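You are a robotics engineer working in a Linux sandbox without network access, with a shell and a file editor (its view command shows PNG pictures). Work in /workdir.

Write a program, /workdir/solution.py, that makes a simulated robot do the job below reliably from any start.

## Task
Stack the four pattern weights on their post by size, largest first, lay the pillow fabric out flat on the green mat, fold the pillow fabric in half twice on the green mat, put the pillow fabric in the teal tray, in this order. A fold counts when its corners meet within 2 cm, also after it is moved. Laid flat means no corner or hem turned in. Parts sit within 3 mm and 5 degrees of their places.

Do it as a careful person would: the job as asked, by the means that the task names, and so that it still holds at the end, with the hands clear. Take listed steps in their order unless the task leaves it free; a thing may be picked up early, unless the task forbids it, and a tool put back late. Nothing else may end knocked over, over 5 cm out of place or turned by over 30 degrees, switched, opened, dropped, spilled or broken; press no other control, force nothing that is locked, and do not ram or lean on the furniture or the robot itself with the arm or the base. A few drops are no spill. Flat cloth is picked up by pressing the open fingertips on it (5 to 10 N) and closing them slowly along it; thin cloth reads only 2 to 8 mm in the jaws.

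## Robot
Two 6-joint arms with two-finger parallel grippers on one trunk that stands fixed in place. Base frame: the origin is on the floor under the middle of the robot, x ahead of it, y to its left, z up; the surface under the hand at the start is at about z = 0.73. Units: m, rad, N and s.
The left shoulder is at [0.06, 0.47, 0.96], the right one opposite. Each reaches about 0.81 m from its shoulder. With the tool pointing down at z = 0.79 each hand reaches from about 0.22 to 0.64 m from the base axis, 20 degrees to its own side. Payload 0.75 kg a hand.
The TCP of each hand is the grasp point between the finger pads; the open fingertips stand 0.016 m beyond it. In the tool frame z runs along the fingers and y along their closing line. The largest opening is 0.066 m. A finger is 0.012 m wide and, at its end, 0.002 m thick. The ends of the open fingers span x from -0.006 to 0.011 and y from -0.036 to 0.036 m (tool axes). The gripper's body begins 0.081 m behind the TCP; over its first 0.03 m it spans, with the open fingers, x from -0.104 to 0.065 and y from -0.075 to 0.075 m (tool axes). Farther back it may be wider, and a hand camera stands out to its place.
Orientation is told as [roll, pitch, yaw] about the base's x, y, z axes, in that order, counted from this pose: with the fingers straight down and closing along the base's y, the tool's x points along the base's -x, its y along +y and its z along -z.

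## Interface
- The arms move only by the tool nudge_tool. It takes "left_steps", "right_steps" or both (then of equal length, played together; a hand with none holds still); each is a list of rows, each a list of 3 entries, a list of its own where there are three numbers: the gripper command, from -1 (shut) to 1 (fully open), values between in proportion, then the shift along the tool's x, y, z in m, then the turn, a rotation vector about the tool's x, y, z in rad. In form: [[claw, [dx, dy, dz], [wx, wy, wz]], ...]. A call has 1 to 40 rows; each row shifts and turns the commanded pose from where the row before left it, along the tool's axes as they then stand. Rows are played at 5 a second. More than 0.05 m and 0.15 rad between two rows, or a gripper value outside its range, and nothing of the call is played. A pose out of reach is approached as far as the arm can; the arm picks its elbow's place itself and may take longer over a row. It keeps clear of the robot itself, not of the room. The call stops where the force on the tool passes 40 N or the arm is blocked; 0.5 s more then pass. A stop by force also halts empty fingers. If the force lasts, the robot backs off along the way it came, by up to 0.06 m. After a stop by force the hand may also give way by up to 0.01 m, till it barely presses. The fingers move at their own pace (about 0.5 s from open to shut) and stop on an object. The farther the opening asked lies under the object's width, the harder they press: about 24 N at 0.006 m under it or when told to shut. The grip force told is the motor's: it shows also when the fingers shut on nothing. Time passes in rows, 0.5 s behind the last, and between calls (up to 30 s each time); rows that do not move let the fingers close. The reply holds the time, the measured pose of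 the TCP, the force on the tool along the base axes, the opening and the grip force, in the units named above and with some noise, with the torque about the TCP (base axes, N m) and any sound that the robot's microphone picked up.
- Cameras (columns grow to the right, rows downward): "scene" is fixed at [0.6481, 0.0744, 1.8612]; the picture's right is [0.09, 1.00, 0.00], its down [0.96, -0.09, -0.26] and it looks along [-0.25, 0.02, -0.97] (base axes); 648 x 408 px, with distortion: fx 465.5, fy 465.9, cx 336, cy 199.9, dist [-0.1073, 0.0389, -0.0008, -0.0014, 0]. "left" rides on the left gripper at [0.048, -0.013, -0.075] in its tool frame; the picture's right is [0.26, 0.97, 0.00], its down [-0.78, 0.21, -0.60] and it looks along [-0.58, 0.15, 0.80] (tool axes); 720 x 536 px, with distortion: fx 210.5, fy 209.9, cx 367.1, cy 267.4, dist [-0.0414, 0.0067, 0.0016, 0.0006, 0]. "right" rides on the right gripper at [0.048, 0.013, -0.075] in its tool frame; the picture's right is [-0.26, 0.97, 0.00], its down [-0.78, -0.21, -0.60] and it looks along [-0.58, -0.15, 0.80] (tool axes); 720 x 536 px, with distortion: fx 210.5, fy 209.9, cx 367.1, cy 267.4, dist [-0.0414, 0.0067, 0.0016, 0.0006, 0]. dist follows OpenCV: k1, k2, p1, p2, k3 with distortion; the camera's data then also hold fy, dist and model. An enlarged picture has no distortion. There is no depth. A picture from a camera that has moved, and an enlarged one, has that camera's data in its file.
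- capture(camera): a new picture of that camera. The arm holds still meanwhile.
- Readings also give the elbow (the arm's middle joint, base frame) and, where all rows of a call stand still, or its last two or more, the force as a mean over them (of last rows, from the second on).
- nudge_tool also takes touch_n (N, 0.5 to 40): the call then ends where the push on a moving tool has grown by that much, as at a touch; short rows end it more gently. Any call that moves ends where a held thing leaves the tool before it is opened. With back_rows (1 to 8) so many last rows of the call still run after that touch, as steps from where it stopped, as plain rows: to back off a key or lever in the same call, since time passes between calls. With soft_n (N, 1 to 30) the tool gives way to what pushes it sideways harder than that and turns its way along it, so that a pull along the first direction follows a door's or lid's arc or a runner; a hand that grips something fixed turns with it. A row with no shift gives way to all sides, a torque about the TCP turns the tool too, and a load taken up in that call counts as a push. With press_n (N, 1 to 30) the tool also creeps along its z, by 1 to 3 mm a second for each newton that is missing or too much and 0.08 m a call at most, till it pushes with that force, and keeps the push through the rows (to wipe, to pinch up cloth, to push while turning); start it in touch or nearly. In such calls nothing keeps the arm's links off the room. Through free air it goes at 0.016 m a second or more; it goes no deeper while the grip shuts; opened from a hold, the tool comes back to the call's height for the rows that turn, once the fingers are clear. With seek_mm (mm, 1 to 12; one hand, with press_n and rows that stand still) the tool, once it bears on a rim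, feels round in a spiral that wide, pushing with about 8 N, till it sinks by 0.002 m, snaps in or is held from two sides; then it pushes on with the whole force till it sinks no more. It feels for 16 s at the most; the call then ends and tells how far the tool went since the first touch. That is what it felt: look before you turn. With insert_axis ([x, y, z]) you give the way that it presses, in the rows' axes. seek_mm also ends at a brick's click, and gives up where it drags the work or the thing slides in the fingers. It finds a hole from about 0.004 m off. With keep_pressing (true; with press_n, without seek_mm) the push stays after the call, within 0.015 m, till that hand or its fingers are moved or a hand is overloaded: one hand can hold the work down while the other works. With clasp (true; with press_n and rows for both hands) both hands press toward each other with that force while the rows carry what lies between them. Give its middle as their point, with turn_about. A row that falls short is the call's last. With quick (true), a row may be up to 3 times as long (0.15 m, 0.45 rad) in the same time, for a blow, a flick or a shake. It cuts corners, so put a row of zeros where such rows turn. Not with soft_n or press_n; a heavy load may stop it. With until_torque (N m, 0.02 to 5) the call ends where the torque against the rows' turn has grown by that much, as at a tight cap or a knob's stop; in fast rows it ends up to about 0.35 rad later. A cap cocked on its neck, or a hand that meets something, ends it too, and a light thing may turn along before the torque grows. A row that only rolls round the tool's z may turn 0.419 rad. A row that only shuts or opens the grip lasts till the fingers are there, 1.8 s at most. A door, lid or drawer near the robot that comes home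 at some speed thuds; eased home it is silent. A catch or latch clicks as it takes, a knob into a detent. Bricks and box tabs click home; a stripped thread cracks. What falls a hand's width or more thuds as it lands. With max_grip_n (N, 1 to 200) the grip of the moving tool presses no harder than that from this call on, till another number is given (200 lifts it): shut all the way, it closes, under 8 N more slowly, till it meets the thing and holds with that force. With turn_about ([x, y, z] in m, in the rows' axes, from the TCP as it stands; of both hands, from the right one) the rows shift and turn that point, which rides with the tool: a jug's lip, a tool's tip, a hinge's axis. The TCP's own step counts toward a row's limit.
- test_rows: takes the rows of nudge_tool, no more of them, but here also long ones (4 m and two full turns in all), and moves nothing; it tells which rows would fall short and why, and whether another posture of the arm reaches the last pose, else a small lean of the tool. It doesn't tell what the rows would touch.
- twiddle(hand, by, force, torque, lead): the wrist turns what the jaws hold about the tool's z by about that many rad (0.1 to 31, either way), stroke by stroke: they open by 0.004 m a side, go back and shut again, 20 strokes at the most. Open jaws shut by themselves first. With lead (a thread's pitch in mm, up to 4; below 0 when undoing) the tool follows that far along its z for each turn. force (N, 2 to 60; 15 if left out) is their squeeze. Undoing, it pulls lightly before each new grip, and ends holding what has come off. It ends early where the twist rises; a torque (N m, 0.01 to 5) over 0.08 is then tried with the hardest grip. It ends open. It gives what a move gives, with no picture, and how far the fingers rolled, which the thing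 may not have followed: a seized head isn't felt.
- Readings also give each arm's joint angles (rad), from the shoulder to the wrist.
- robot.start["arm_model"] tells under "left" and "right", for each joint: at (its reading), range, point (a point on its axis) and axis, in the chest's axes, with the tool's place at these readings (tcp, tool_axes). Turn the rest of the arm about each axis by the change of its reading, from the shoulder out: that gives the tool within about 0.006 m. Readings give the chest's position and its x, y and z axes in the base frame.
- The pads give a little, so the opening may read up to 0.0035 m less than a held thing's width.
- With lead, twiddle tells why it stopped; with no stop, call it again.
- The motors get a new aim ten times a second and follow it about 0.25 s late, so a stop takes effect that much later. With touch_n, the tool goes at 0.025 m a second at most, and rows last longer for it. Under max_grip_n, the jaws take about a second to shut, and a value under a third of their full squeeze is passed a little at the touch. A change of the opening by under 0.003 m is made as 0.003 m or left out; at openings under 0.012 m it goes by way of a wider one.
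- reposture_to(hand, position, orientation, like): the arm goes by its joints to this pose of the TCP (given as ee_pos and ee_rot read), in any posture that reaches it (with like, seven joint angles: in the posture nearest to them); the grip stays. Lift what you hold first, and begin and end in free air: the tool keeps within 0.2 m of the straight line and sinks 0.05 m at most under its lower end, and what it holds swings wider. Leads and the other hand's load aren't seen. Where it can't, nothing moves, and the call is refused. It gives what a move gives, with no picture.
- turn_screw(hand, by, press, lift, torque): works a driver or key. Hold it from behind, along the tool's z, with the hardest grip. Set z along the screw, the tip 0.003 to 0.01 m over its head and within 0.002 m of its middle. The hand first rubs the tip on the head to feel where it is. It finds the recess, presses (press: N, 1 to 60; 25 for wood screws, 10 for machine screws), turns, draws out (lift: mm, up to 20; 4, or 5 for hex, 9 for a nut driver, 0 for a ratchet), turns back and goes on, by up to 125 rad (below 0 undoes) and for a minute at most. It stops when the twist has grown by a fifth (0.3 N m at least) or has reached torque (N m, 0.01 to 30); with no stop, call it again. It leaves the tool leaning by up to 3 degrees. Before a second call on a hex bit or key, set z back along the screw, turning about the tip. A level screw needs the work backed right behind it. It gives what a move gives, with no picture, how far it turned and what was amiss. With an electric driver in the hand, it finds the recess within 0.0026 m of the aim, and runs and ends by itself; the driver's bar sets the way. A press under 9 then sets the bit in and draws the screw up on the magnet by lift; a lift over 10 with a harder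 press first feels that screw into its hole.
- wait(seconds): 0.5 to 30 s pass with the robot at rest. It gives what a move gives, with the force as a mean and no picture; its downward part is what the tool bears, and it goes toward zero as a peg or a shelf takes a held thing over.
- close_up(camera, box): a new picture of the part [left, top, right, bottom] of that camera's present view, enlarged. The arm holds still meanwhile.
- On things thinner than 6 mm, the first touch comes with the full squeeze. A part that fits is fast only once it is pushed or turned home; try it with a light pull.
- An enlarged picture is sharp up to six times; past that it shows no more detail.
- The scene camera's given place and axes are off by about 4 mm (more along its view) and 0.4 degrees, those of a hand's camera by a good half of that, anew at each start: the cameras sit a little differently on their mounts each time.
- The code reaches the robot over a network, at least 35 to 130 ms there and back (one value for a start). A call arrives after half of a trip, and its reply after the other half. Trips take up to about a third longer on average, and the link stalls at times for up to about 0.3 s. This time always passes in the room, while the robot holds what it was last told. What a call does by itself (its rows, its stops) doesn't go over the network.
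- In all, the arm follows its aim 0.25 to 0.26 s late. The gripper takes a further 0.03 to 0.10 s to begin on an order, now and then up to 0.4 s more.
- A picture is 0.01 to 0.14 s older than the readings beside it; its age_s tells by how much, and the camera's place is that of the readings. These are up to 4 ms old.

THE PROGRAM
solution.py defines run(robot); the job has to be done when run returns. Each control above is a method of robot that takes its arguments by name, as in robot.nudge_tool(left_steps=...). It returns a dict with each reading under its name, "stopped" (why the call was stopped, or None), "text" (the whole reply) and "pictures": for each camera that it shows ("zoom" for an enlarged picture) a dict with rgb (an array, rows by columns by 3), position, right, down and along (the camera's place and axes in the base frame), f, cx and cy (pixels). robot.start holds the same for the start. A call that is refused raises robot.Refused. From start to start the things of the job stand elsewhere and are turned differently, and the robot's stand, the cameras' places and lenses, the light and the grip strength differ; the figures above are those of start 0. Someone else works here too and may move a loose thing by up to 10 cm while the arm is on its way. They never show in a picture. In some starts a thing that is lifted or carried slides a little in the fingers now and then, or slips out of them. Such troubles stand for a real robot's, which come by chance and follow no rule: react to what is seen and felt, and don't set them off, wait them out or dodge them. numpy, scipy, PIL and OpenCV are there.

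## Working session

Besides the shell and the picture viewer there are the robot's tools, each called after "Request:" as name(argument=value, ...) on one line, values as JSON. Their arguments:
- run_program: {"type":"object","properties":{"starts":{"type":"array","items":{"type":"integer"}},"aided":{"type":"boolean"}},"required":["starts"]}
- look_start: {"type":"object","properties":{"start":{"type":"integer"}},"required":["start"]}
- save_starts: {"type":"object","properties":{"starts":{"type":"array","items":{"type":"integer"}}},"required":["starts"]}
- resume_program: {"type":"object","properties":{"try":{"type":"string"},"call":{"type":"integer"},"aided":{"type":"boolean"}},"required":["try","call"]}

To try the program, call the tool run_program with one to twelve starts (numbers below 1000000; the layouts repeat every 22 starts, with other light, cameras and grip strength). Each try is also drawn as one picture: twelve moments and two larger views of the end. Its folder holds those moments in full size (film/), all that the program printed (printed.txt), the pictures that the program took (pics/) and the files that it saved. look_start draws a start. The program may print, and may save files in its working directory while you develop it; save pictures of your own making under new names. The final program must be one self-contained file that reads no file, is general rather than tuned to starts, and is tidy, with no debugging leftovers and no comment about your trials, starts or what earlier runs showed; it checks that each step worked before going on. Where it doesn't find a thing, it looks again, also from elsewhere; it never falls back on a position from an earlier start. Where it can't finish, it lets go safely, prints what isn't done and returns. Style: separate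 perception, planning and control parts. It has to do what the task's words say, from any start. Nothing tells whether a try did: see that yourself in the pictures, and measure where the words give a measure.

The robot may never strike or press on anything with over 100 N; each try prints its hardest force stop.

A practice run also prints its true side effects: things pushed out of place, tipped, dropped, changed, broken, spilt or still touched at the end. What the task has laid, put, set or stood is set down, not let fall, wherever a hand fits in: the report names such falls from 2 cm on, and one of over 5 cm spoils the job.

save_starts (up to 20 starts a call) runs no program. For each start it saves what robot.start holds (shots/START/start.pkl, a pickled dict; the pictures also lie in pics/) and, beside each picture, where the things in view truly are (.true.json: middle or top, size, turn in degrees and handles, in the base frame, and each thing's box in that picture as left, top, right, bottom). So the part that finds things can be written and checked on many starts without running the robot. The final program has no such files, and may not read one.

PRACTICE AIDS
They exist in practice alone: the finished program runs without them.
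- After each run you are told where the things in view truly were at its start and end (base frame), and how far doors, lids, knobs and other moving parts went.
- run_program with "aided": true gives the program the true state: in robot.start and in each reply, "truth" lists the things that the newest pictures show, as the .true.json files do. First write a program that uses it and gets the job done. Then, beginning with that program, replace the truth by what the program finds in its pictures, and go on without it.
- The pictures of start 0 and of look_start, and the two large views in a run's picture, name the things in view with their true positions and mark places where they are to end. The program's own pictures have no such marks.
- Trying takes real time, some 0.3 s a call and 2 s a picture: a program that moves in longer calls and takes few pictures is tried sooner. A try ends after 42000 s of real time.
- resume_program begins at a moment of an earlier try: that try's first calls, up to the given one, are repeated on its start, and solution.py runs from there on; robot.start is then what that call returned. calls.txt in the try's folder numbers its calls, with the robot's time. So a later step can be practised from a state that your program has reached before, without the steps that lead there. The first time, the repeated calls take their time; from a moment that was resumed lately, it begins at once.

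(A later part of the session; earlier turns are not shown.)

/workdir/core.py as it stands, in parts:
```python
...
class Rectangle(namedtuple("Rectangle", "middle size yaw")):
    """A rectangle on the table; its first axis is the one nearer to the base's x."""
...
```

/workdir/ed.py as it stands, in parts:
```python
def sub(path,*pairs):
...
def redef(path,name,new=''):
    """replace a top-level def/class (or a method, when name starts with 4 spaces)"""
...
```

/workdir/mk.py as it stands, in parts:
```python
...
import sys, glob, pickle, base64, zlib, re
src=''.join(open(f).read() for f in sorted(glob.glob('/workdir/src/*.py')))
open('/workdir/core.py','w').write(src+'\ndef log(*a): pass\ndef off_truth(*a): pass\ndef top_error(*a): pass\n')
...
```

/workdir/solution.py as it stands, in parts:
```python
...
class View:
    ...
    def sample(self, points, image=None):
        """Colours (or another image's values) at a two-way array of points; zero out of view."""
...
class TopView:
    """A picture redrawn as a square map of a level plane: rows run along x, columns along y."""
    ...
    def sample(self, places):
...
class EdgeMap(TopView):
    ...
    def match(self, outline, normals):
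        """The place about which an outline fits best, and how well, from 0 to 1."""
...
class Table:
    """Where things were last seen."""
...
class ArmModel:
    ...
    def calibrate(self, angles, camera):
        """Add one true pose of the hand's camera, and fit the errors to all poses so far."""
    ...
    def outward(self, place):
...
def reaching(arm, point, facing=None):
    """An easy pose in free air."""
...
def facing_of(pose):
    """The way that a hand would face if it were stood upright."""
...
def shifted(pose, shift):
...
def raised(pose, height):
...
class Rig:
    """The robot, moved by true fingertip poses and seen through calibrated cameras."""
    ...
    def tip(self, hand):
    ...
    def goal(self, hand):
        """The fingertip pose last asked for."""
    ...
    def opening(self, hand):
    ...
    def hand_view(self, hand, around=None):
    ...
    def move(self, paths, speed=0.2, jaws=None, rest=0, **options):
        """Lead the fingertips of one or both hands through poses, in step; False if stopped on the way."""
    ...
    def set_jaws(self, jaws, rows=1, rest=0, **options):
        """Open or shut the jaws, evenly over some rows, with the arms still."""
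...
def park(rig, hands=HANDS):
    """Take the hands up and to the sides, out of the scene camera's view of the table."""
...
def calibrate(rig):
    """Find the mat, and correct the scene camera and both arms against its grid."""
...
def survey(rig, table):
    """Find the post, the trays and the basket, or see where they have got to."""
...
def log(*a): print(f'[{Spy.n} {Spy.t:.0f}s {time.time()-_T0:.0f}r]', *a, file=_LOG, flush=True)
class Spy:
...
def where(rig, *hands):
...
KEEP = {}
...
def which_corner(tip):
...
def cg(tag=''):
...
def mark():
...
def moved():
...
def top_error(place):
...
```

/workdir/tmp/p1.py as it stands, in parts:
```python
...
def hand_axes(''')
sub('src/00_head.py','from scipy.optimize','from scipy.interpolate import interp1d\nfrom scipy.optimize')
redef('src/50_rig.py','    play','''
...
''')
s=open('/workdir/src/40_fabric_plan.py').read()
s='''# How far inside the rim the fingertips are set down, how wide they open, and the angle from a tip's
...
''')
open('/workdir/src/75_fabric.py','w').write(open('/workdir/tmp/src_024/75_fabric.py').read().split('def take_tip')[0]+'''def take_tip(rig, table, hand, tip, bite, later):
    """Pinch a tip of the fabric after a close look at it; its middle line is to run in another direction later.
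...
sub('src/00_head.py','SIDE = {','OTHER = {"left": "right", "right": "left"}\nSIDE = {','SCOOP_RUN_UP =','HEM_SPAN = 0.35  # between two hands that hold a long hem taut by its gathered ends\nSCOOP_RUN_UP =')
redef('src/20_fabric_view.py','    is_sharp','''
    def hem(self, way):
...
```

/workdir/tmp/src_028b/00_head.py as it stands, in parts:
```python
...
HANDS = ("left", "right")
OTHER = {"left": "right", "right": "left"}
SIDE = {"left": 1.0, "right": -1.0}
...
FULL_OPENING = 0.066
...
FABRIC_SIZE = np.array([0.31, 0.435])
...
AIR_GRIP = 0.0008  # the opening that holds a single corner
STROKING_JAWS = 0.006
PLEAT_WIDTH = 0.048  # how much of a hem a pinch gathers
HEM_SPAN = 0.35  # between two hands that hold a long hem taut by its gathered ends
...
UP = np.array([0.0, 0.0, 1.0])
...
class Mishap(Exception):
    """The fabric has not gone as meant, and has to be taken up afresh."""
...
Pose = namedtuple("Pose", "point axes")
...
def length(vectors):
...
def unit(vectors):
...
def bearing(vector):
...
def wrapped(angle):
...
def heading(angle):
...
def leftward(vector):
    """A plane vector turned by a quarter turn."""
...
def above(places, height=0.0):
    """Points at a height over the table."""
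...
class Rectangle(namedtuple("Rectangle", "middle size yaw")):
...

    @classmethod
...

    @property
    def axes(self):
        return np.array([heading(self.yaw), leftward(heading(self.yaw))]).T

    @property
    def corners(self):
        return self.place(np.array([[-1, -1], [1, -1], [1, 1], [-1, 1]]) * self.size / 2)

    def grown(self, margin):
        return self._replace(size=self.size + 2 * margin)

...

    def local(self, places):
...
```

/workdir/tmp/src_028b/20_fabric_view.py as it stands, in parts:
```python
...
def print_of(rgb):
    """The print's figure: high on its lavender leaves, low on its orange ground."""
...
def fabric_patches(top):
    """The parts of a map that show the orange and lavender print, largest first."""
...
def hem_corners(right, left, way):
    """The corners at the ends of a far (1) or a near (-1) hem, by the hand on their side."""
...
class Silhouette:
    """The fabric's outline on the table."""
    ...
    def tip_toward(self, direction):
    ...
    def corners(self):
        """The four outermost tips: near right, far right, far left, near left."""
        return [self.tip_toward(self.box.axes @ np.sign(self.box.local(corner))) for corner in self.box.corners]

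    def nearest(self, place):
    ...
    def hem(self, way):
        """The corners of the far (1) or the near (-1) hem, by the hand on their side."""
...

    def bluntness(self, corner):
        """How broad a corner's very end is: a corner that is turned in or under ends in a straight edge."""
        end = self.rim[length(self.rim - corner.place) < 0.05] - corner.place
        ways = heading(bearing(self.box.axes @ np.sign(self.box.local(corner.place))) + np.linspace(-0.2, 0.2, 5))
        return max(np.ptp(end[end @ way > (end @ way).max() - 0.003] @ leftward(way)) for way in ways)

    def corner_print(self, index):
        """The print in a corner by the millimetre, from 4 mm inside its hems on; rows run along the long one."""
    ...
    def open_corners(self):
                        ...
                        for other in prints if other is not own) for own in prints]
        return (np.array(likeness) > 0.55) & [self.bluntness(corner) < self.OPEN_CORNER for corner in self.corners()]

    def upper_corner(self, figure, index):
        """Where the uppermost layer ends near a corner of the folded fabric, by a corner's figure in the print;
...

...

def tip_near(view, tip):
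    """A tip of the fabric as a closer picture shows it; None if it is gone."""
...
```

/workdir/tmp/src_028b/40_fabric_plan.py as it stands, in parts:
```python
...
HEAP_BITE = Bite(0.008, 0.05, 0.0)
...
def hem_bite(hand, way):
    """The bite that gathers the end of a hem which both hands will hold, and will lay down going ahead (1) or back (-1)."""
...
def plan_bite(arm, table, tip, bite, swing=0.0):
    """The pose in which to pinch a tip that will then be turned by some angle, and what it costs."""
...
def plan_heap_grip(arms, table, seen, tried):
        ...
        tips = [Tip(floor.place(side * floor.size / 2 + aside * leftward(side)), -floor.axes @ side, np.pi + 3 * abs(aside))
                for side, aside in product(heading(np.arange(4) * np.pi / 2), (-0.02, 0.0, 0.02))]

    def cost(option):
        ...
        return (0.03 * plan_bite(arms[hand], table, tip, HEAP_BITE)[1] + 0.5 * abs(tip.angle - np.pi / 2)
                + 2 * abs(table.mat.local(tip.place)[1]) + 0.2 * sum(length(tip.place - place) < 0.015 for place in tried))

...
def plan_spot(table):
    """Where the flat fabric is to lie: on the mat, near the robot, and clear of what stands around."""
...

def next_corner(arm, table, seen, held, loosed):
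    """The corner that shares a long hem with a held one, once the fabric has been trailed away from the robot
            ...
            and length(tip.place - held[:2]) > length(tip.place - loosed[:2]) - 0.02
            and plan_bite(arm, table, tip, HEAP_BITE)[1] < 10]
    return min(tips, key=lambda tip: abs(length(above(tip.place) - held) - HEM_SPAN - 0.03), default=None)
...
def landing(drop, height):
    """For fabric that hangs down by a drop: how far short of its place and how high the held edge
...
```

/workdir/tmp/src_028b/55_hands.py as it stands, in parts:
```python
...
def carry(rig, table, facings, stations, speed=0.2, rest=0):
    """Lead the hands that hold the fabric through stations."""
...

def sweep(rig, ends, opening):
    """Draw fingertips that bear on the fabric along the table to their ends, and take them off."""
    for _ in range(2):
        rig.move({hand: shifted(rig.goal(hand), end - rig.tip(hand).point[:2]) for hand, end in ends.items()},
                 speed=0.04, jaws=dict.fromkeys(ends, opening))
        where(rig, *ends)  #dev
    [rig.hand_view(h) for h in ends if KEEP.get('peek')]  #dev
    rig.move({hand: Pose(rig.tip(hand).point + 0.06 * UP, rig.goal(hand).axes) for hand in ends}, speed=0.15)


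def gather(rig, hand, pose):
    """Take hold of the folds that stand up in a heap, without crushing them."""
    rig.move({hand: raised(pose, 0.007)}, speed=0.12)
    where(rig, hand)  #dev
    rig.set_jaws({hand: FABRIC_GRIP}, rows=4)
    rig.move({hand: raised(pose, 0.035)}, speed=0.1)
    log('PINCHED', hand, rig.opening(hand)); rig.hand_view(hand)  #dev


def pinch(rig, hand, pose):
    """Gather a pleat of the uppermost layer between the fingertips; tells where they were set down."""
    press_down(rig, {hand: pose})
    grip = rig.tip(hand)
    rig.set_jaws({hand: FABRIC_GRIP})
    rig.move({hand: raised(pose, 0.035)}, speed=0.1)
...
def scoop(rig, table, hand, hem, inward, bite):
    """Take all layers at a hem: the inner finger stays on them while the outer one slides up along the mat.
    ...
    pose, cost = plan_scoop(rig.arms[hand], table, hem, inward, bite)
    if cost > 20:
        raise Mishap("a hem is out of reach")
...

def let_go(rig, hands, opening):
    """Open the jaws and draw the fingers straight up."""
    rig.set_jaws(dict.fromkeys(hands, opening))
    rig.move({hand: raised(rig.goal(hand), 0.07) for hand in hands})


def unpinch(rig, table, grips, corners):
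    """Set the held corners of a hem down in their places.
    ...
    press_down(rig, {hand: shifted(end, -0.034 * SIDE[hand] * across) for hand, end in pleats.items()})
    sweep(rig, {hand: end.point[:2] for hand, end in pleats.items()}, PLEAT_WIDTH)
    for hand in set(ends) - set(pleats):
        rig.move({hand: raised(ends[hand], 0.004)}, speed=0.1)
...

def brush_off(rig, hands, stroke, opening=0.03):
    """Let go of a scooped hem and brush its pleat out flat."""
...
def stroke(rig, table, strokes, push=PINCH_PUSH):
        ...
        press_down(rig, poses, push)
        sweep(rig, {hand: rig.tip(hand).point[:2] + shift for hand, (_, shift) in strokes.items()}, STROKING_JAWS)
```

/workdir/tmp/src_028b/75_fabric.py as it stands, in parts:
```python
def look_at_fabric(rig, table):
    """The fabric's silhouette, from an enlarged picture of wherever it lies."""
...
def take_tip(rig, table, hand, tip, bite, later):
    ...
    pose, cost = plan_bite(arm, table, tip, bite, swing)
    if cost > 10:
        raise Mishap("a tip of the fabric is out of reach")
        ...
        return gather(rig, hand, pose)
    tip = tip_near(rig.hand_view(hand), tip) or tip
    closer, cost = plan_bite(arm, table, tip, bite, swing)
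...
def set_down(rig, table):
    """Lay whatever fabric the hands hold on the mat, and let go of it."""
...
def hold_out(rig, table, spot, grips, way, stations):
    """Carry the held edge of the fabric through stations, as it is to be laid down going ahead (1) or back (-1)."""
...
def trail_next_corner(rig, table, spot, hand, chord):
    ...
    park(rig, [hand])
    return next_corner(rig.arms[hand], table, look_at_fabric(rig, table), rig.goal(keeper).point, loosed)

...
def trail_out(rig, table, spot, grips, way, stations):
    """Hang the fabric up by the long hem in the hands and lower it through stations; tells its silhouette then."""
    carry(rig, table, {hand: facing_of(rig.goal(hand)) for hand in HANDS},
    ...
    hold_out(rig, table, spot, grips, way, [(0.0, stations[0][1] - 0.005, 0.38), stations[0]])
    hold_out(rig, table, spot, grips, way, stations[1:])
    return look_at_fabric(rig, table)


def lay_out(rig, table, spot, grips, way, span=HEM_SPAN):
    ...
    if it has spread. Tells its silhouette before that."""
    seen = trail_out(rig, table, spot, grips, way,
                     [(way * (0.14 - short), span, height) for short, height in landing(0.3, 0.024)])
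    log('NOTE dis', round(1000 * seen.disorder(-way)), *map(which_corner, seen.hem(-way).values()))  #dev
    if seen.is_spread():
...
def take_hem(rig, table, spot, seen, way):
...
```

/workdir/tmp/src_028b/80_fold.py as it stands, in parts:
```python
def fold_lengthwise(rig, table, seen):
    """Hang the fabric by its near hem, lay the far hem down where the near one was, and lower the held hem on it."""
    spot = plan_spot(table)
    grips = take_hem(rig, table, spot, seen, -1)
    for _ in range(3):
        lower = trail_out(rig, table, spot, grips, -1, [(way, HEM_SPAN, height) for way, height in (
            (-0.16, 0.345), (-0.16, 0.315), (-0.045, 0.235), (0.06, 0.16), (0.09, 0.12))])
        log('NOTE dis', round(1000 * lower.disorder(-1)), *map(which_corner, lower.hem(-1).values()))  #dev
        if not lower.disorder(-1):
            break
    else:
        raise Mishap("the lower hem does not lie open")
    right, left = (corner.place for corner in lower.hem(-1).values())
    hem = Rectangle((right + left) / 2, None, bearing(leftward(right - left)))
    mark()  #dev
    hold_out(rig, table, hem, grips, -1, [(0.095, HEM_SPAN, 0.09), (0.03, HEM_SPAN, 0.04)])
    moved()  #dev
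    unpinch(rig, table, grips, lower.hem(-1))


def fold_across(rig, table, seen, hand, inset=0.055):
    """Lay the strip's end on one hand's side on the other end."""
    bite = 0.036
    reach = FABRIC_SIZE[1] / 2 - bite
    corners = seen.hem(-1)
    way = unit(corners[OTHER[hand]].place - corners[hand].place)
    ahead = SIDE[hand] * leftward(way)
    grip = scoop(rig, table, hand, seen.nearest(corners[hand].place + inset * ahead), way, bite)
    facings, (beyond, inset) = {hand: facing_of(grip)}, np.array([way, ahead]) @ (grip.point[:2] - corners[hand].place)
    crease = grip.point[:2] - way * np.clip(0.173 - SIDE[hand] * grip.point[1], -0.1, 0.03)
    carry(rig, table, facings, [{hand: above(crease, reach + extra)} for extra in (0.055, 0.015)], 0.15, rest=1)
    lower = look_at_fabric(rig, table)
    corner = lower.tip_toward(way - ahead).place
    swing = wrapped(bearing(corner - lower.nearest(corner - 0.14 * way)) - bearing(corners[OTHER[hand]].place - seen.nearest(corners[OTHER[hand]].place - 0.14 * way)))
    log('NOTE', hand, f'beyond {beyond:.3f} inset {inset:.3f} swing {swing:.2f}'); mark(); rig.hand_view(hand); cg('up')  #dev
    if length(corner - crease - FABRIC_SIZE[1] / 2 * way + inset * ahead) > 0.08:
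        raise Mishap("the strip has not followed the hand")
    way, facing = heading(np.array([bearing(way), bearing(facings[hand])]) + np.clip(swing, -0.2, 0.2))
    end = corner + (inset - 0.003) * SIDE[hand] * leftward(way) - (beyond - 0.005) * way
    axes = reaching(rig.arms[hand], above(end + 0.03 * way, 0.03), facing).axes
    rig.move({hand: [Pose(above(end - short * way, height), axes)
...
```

```bash
cd /workdir && cat > tmp/ed1.py <<'E'
import sys; sys.path.insert(0,'/workdir')
from ed import *
redef('src/55_hands.py','sweep','''
def sweep(rig, ends, opening):
    """Draw fingertips that bear on the fabric along the table to their ends."""
    for _ in range(2):
        rig.move({hand: shifted(rig.goal(hand), end - rig.tip(hand).point[:2]) for hand, end in ends.items()},
                 speed=0.04, jaws=dict.fromkeys(ends, opening))
        where(rig)  #dev
    [rig.hand_view(h) for h in ends if KEEP.get('peek')]  #dev


def lift_off(rig, hands):
    rig.move({hand: Pose(rig.tip(hand).point + 0.07 * UP, rig.goal(hand).axes) for hand in hands}, speed=0.15)
''')
redef('src/55_hands.py','gather','''
def gather(rig, hand, pose):
    """Take hold of the uppermost fold of a heap: a bunch of folds would tangle in the jaws."""
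    for height in np.arange(0.031, 0.0, -0.008):
        rig.set_jaws({hand: HEAP_BITE.opening})
        rig.move({hand: raised(pose, height)}, speed=0.12)
        where(rig, hand); rig.hand_view(hand)  #dev
        rig.set_jaws({hand: AIR_GRIP}, rows=4)
        log('PINCHED', hand, rig.opening(hand))  #dev
        if rig.opening(hand) > 0.0015:
            break
    rig.move({hand: raised(pose, height + 0.03)}, speed=0.1)
    rig.hand_view(hand)  #dev
''')
redef('src/55_hands.py','let_go','''
def let_go(rig, hands, opening):
    """Open the jaws and draw the fingers straight up."""
    rig.set_jaws(dict.fromkeys(hands, opening))
    lift_off(rig, hands)
''')
sub('src/55_hands.py','''    sweep(rig, {hand: end.point[:2] for hand, end in pleats.items()}, PLEAT_WIDTH)
''','''    if KEEP.get('mark'): rig.hand_view('left'); moved(); cg('P')  #dev
    for hand, end in pleats.items():
        sweep(rig, {hand: end.point[:2] + 0.003 * SIDE[hand] * across}, PLEAT_WIDTH)
        if KEEP.get('mark'): moved(); cg('S')  #dev
    lift_off(rig, pleats)
''','if cost > 20:','if cost > 10:',
'''strokes.items()}, STROKING_JAWS)
''','''strokes.items()}, STROKING_JAWS)
        lift_off(rig, strokes)
''')
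redef('src/55_hands.py','brush_off','''
def unscoop(rig, hand, outward, opening):
    """Let go of a scooped hem by drawing the outer finger away, so that it falls outward."""
    rig.move({hand: shifted(rig.goal(hand), opening / 2 * outward)}, speed=0.04, jaws={hand: opening})
    where(rig, hand); rig.hand_view(hand); cg('open')  #dev
    lift_off(rig, [hand])
''')
redef('src/20_fabric_view.py','    upper_corner','')
sub('src/20_fabric_view.py','''        ways = heading(bearing(self.box.axes @ np.sign(self.box.local(corner.place))) + np.linspace(-0.2, 0.2, 5))
''','''        ways = heading(bearing(outward) + np.linspace(-0.2, 0.2, 5))
''','def bluntness(self, corner):','def bluntness(self, place, outward):',
'end = self.rim[length(self.rim - corner.place) < 0.05] - corner.place','end = self.rim[length(self.rim - place) < 0.05] - place',
'''        return (np.array(likeness) > 0.55) & [self.bluntness(corner) < self.OPEN_CORNER for corner in self.corners()]
''','''        bluntness = [self.bluntness(corner.place, outward) for corner, outward in zip(self.corners(), self.box.diagonals)]
        return (np.array(likeness) > 0.55) & (np.array(bluntness) < self.OPEN_CORNER)
''','''[self.tip_toward(self.box.axes @ np.sign(self.box.local(corner))) for corner in self.box.corners]''','[self.tip_toward(outward) for outward in self.box.diagonals]')
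sub('src/00_head.py','''    def grown(self''','''    @property
    def diagonals(self):
        """The directions in which the corners point."""
        return heading(self.yaw + np.pi / 4 * np.array([-3, -1, 1, 3]))

    def grown(self''')
redef('src/20_fabric_view.py','tip_near','''
def tip_near(view, tip, spread=0.022):
    """A tip of the fabric as a closer picture shows it, and whether it lies open; as it was, if it is not to be seen."""
    top = TopView(view, tip.place, 0.13, 0.001, 0.002)
    for patch in fabric_patches(top)[:1]:
        seen = Silhouette(top, patch)
        near = seen.rim[length(seen.rim - tip.place) < spread]
        if len(near):
            place = near[np.argmin(near @ tip.inward)]
            log('blunt', seen.bluntness(place, -tip.inward))  #dev
            return tip._replace(place=place), seen.bluntness(place, -tip.inward) < seen.OPEN_CORNER
    return tip, False


def upper_corner(top, figure, corner):
    """Where the uppermost layer ends near a corner of the folded fabric, whose long hems run across the table,
    by the figure that the print shows in a corner; None if that figure is not there."""
    edges = sorted(bearing(corner.inward) + np.array([-np.pi / 4, np.pi / 4]), key=lambda edge: abs(np.cos(edge)))
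    matches = []
    for skew in np.linspace(-0.3, 0.3, 11):
        places = corner.place + 0.001 * np.moveaxis(np.mgrid[-12:95, -12:95], 0, -1) @ heading(edges + skew)
        scores = cv2.matchTemplate(print_of(top.sample(places))[4:, 4:], figure, cv2.TM_CCOEFF_NORMED)
        matches.append((scores.max(), places[np.unravel_index(np.argmax(scores), scores.shape)]))
    score, place = max(matches, key=lambda match: match[0])
    log('NOTE ncc', round(float(score), 2), top_error(place))  #dev
    return place if score > 0.65 else None
''')
sub('src/75_fabric.py','tip = tip_near(rig.hand_view(hand), tip) or tip','tip, _ = tip_near(rig.hand_view(hand), tip)',
'''    """Hang the fabric up by the long hem in the hands and lower it through stations; tells its silhouette then."""''','''    """Hang the fabric up by the long hem in the hands and lower it through stations."""''',
'''    hold_out(rig, table, spot, grips, way, stations[1:])
    return look_at_fabric(rig, table)
''','''    hold_out(rig, table, spot, grips, way, stations[1:])
''','''    seen = trail_out(rig, table, spot, grips, way,
                     [(way * (0.14 - short), span, height) for short, height in landing(0.3, 0.024)])
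''','''    trail_out(rig, table, spot, grips, way, [(way * (0.14 - short), span, height) for short, height in landing(0.3, 0.024)])
    seen = look_at_fabric(rig, table)
''','next_corner(rig.arms[hand], table, look_at_fabric(rig, table), rig.goal(keeper).point, loosed)','next_corner(rig.arms[hand], table, look_at_fabric(rig, table), hem_bite(hand, -1), rig.goal(keeper).point, loosed)')
sub('src/40_fabric_plan.py','def next_corner(arm, table, seen, held, loosed)','def next_corner(arm, table, seen, bite, held, loosed)','plan_bite(arm, table, tip, HEAP_BITE)[1] < 10]','plan_bite(arm, table, tip, bite)[1] < 10]',
'(-0.02, 0.0, 0.02))]','(-0.035, -0.012, 0.012, 0.035))]','''+ 2 * abs(table.mat.local(tip.place)[1]) + 0.2 * sum(length(tip.place - place) < 0.015 for place in tried))''','''+ 2 * abs(table.mat.local(tip.place)[1]) + 0.8 * tip.place[0]
                + 0.2 * sum(length(tip.place - place) < 0.015 for place in tried))''')
open('/workdir/src/80_fold.py','w').write('''def fold_lengthwise(rig, table, seen):
    """Hang the fabric by its near hem, lay the far hem down where the near one was, and lower the held hem on it."""
    spot = plan_spot(table)
    grips = take_hem(rig, table, spot, seen, -1)
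    for _ in range(3):
        trail_out(rig, table, spot, grips, -1, [(way, HEM_SPAN, height) for way, height in (
            (-0.16, 0.345), (-0.16, 0.315), (-0.045, 0.235), (0.06, 0.16), (0.09, 0.12), (0.02, 0.09), (-0.035, 0.045))])
        expected = hem_corners(*spot.place([(-0.07, way * FABRIC_SIZE[1] / 2) for way in (-1, 1)]), -1)
        (left, left_open), (right, right_open) = (tip_near(rig.hand_view(hand), expected[hand], 0.06) for hand in HANDS)
        log('NOTE lower', which_corner(right), which_corner(left), right_open, left_open, round(1000 * length(left.place - right.place)))  #dev
        if left_open and right_open and length(left.place - right.place) > FABRIC_SIZE[1] - 0.02:
            mark()  #dev
            return unpinch(rig, table, grips, hem_corners(right.place, left.place, -1))
    raise Mishap("the lower hem does not lie open")


def fold_across(rig, table, seen, hand, inset=0.077):
    """Lay the strip's end on one hand's side on the other end."""
    bite = 0.036
    reach = FABRIC_SIZE[1] / 2 - bite
    corners = seen.hem(-1)
    way = unit(corners[OTHER[hand]].place - corners[hand].place)
    ahead = SIDE[hand] * leftward(way)
    grip = scoop(rig, table, hand, seen.nearest(corners[hand].place + inset * ahead), way, bite)
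    facings, (beyond, inset) = {hand: facing_of(grip)}, np.array([way, ahead]) @ (grip.point[:2] - corners[hand].place)
    crease = grip.point[:2] - way * np.clip(0.173 - SIDE[hand] * grip.point[1], -0.1, 0.03)
    carry(rig, table, facings, [{hand: above(crease, reach + extra)} for extra in (0.055, 0.015)], 0.15, rest=1)
    lower = look_at_fabric(rig, table)
    corner = lower.tip_toward(way - ahead).place
    swing = wrapped(bearing(corner - lower.nearest(corner - 0.14 * way)) - bearing(corners[OTHER[hand]].place - seen.nearest(corners[OTHER[hand]].place - 0.14 * way)))
    log('NOTE', hand, f'beyond {beyond:.3f} inset {inset:.3f} swing {swing:.2f}'); mark(); rig.hand_view(hand); cg('up')  #dev
    if length(corner - crease - FABRIC_SIZE[1] / 2 * way + inset * ahead) > 0.08:
        raise Mishap("the strip has not followed the hand")
    way, facing = heading(np.array([bearing(way), bearing(facings[hand])]) + np.clip(swing, -0.2, 0.2))
    end = corner + (inset - 0.003) * SIDE[hand] * leftward(way) - (beyond - 0.01) * way
    axes = reaching(rig.arms[hand], above(end + 0.03 * way, 0.03), facing).axes
    rig.move({hand: [Pose(above(end - short * way, height), axes)
                     for short, height in ((0.47 * reach, 0.62 * reach), (0.015, 0.034), (0.0, 0.009))]}, 0.12)
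    where(rig, hand); rig.hand_view(hand); moved(); cg('down')  #dev
    unscoop(rig, hand, way, FULL_OPENING)


def put_in_tray(rig, table, seen, inset=0.07):
    """Carry the packet by its open left edge, so that no layer hangs loose, and lay it in the tray."""
    bite = 0.038
    ahead, across = seen.box.axes.T
    corner = seen.tip_toward(across - ahead).place
    grip = scoop(rig, table, "left", seen.nearest(corner + inset * ahead), -across, bite)
    tray = table.vessels["teal tray"].outline
    way = tray.axes[:, 1]
    end = tray.place(((grip.point[:2] - seen.middle) @ ahead, 0.07))
    drop = FABRIC_SIZE[1] / 2 - bite
    carry(rig, table, {"left": facing_of(grip)}, [{"left": above(grip.point[:2], drop + 0.09)}], 0.15)
    rig.hand_view('left'); cg('hang')  #dev
    facings = {"left": heading(bearing(facing_of(grip)) + tray.yaw - seen.box.yaw)}
    carry(rig, table, facings, [{"left": above(end - (drop - 0.01) * way, drop + 0.09)}], 0.15, rest=3)
    carry(rig, table, facings, [{"left": above(end - short * way, height)} for short, height in (
        (drop - 0.01, drop + 0.015), (0.75 * drop, 0.82 * drop), (0.02, 0.042), (0.0, 0.014))], 0.1)
    rig.hand_view('left'); cg('down'); where(rig, 'left')  #dev
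    unscoop(rig, "left", way, 0.04)


''')
E
python3 tmp/ed1.py && cat > e23.py <<'E'
def main(robot):
    rig=Rig(robot); table=Table(calibrate(rig)); tried=[]; KEEP['limit']=260; KEEP['peek']=1
    while Spy.t<260:
        try:
            KEEP['mark']=None; seen=spread_out(rig,table,tried); log('NOTE FLAT',round(Spy.t))
            folds(rig,table,seen); break
        except Mishap as e:
            log('NOTE MISHAP',e); set_down(rig,table)
        except StepFailed as e: log('NOTE FAILED',e); break
def folds(rig,table,seen):
    figure=KEEP['figure']=np.mean([seen.corner_print(k) for k in range(4)],0)
    fold_lengthwise(rig,table,seen); park(rig); survey(rig,table); seen=look_at_fabric(rig,table); moved(); cg('F1')
    for c in seen.hem(-1).values(): upper_corner(seen.top,figure,c)
    fold_across(rig,table,seen,'right'); park(rig); survey(rig,table); seen=look_at_fabric(rig,table); moved(); cg('F2'); upper_corner(seen.top,figure,seen.hem(-1)['left'])
    put_in_tray(rig,table,seen); park(rig); seen=look_at_fabric(rig,table); cg('END'); upper_corner(seen.top,figure,seen.hem(-1)['left'])
E
./mk.py e23.py; cat tmp/m1.py; python3 -m pyflakes solution.py 2>&1 | head
```

```text
exec(open('/workdir/tmp/mock.py').read())
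S.Silhouette.open_corners=lambda s: np.ones(4,bool)
for mover in HANDS:
    rig,table,V=make(); spot=plan_spot(table); b=table.vessels['basket'].outline; keeper=OTHER[mover]; s=SIDE[mover]
    seq=[]
    def look(rig,table):
        if seq: return seq.pop(0)
        if rig.jaws[mover]<0.005: return sil(spot.corners)
        p=rig.goal(keeper).point[:2]; return sil([p,p+[0,s*0.34],p+[-0.26,s*0.28]])
    S.look_at_fabric=look
    S.hanging_tip=lambda v,r,h: HangingTip(rig.goal(mover).point-np.array([0.01,0.02,0.33 if s>0 else 0.49]),r.yaw+1.5+bearing(facing_of(rig.goal(mover)))-bearing(rig.arms[mover].outward(rig.goal(mover).point))); rig.opening=lambda h:0.0017
    pf=rig.follow
    def follow(tracks,*a,**k):
        for h,t in tracks.items():
            t=np.vstack([rig.aim[h],t])
            if np.abs(t[:,4]).min()<0.25 or np.abs(np.diff(t,axis=0)).max()>0.35: print('  sing',h,len(t),t[0].round(2),t[-1].round(2),np.abs(t[:,4]).min().round(2),np.abs(np.diff(t,axis=0)).max(0).round(2),[f.name for f in traceback.extract_stack()][1:-3])
        return pf(tracks,*a,**k)
    rig.follow=follow
    park(rig); seq+=[sil(b.grown(-0.02).corners if s>0 else Rectangle(np.array([0.45,-0.2]),np.array([0.2,0.2]),0.).corners)]
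    if s>0:
        h,tip=plan_heap_grip(rig.arms,table,seq.pop(),[]); print(h,tip); take_tip(rig,table,h,tip,HEAP_BITE,tip.inward)
    else: seq.pop(); rig.jaws[mover]=0.002
    unfurl(rig,table,spot,mover); print(rig.rows/5); park(rig)
    for line in ((0,3),(1,2),(0,2),(1,3)): r=rig.rows; stroke(rig,table,plan_stretch(sil(spot.grown(-0.01).corners),line)); print(line,rig.rows-r); park(rig)
    lay_out(rig,table,spot,take_hem(rig,table,spot,sil(spot.corners),1),1); park(rig)
    fold_lengthwise(rig,table,sil(spot.corners)); park(rig)
    strip=Rectangle(spot.place((-0.06,0)),np.array([0.155,0.435]),spot.yaw); seq.append(sil(Rectangle(np.array([strip.middle[0],s*0.06]),np.array([0.155,0.22]),spot.yaw).corners)); pk=seq[0]
    try: fold_across(rig,table,sil(strip.corners),mover); park(rig); put_in_tray(rig,table,pk,-s); print(rig.rows/5)
    except Mishap as e: print(e)
python3.13: No module named pyflakes
```

```bash
cd /workdir && cat > tmp/ed2.py <<'E'
import sys; sys.path.insert(0,'/workdir')
from ed import *
redef('src/80_fold.py','fold_lengthwise','''
def sight_lower_hem(rig, expected):
    """The corners of the near hem that lies under the hands, as their cameras show them; None unless it lies open."""
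    (left, left_open), (right, right_open) = (tip_near(rig.hand_view(hand), expected[hand], 0.06) for hand in HANDS)
    log('NOTE low', which_corner(right), which_corner(left), 'xo'[int(right_open)] + 'xo'[int(left_open)], round(1000 * length(left.place - right.place))); KEEP.get('mark') and moved(); mark()  #dev
    if left_open and right_open and length(left.place - right.place) > FABRIC_SIZE[1] - 0.02:
        return hem_corners(right.place, left.place, -1)
    return None


def fold_lengthwise(rig, table, seen):
    """Hang the fabric by its near hem, lay the far hem down where the near one was, and lower the held hem on it."""
    spot = plan_spot(table)
    grips = take_hem(rig, table, spot, seen, -1)
    for _ in range(3):
        trail_out(rig, table, spot, grips, -1, [(way, HEM_SPAN, height) for way, height in (
            (-0.16, 0.345), (-0.16, 0.315), (-0.045, 0.235), (0.06, 0.16), (0.09, 0.12), (0.02, 0.09), (-0.03, 0.055))])
        lower = sight_lower_hem(rig, hem_corners(*spot.place([(-0.07, way * FABRIC_SIZE[1] / 2) for way in (-1, 1)]), -1))
        if lower:
            right, left = lower["right"].place, lower["left"].place
            hem = Rectangle((right + left) / 2, None, bearing(leftward(right - left)))
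            hold_out(rig, table, hem, grips, -1, [(0.018, HEM_SPAN + 0.01, 0.03)])
            return unpinch(rig, table, grips, sight_lower_hem(rig, lower) or lower)
    raise Mishap("the lower hem does not lie open")
''')
sub('tmp/m1.py',"S.look_at_fabric=look","S.look_at_fabric=look; S.tip_near=lambda v,t,s=0:(t,True)","put_in_tray(rig,table,pk,-s)","put_in_tray(rig,table,pk)")
E
python3 tmp/ed2.py; ./mk.py e23.py; python3 tmp/m1.py 2>&1 | tail -22 | cut -c1-220
```

```text
left Tip(place=array([0.655 , 0.2215]), inward=array([-0.0799,  0.9968]), angle=3.177592653589793)
51.0
(0, 3) 18
(1, 2) 26
(0, 2) 26
(1, 3) 26
  miss left 0.004 [0.6056 0.1016 0.7306]
155.6
47.8
(0, 3) 18
(1, 2) 26
(0, 2) 26
(1, 3) 26
  miss left 0.004 [0.6056 0.1016 0.7306]
153.6
```

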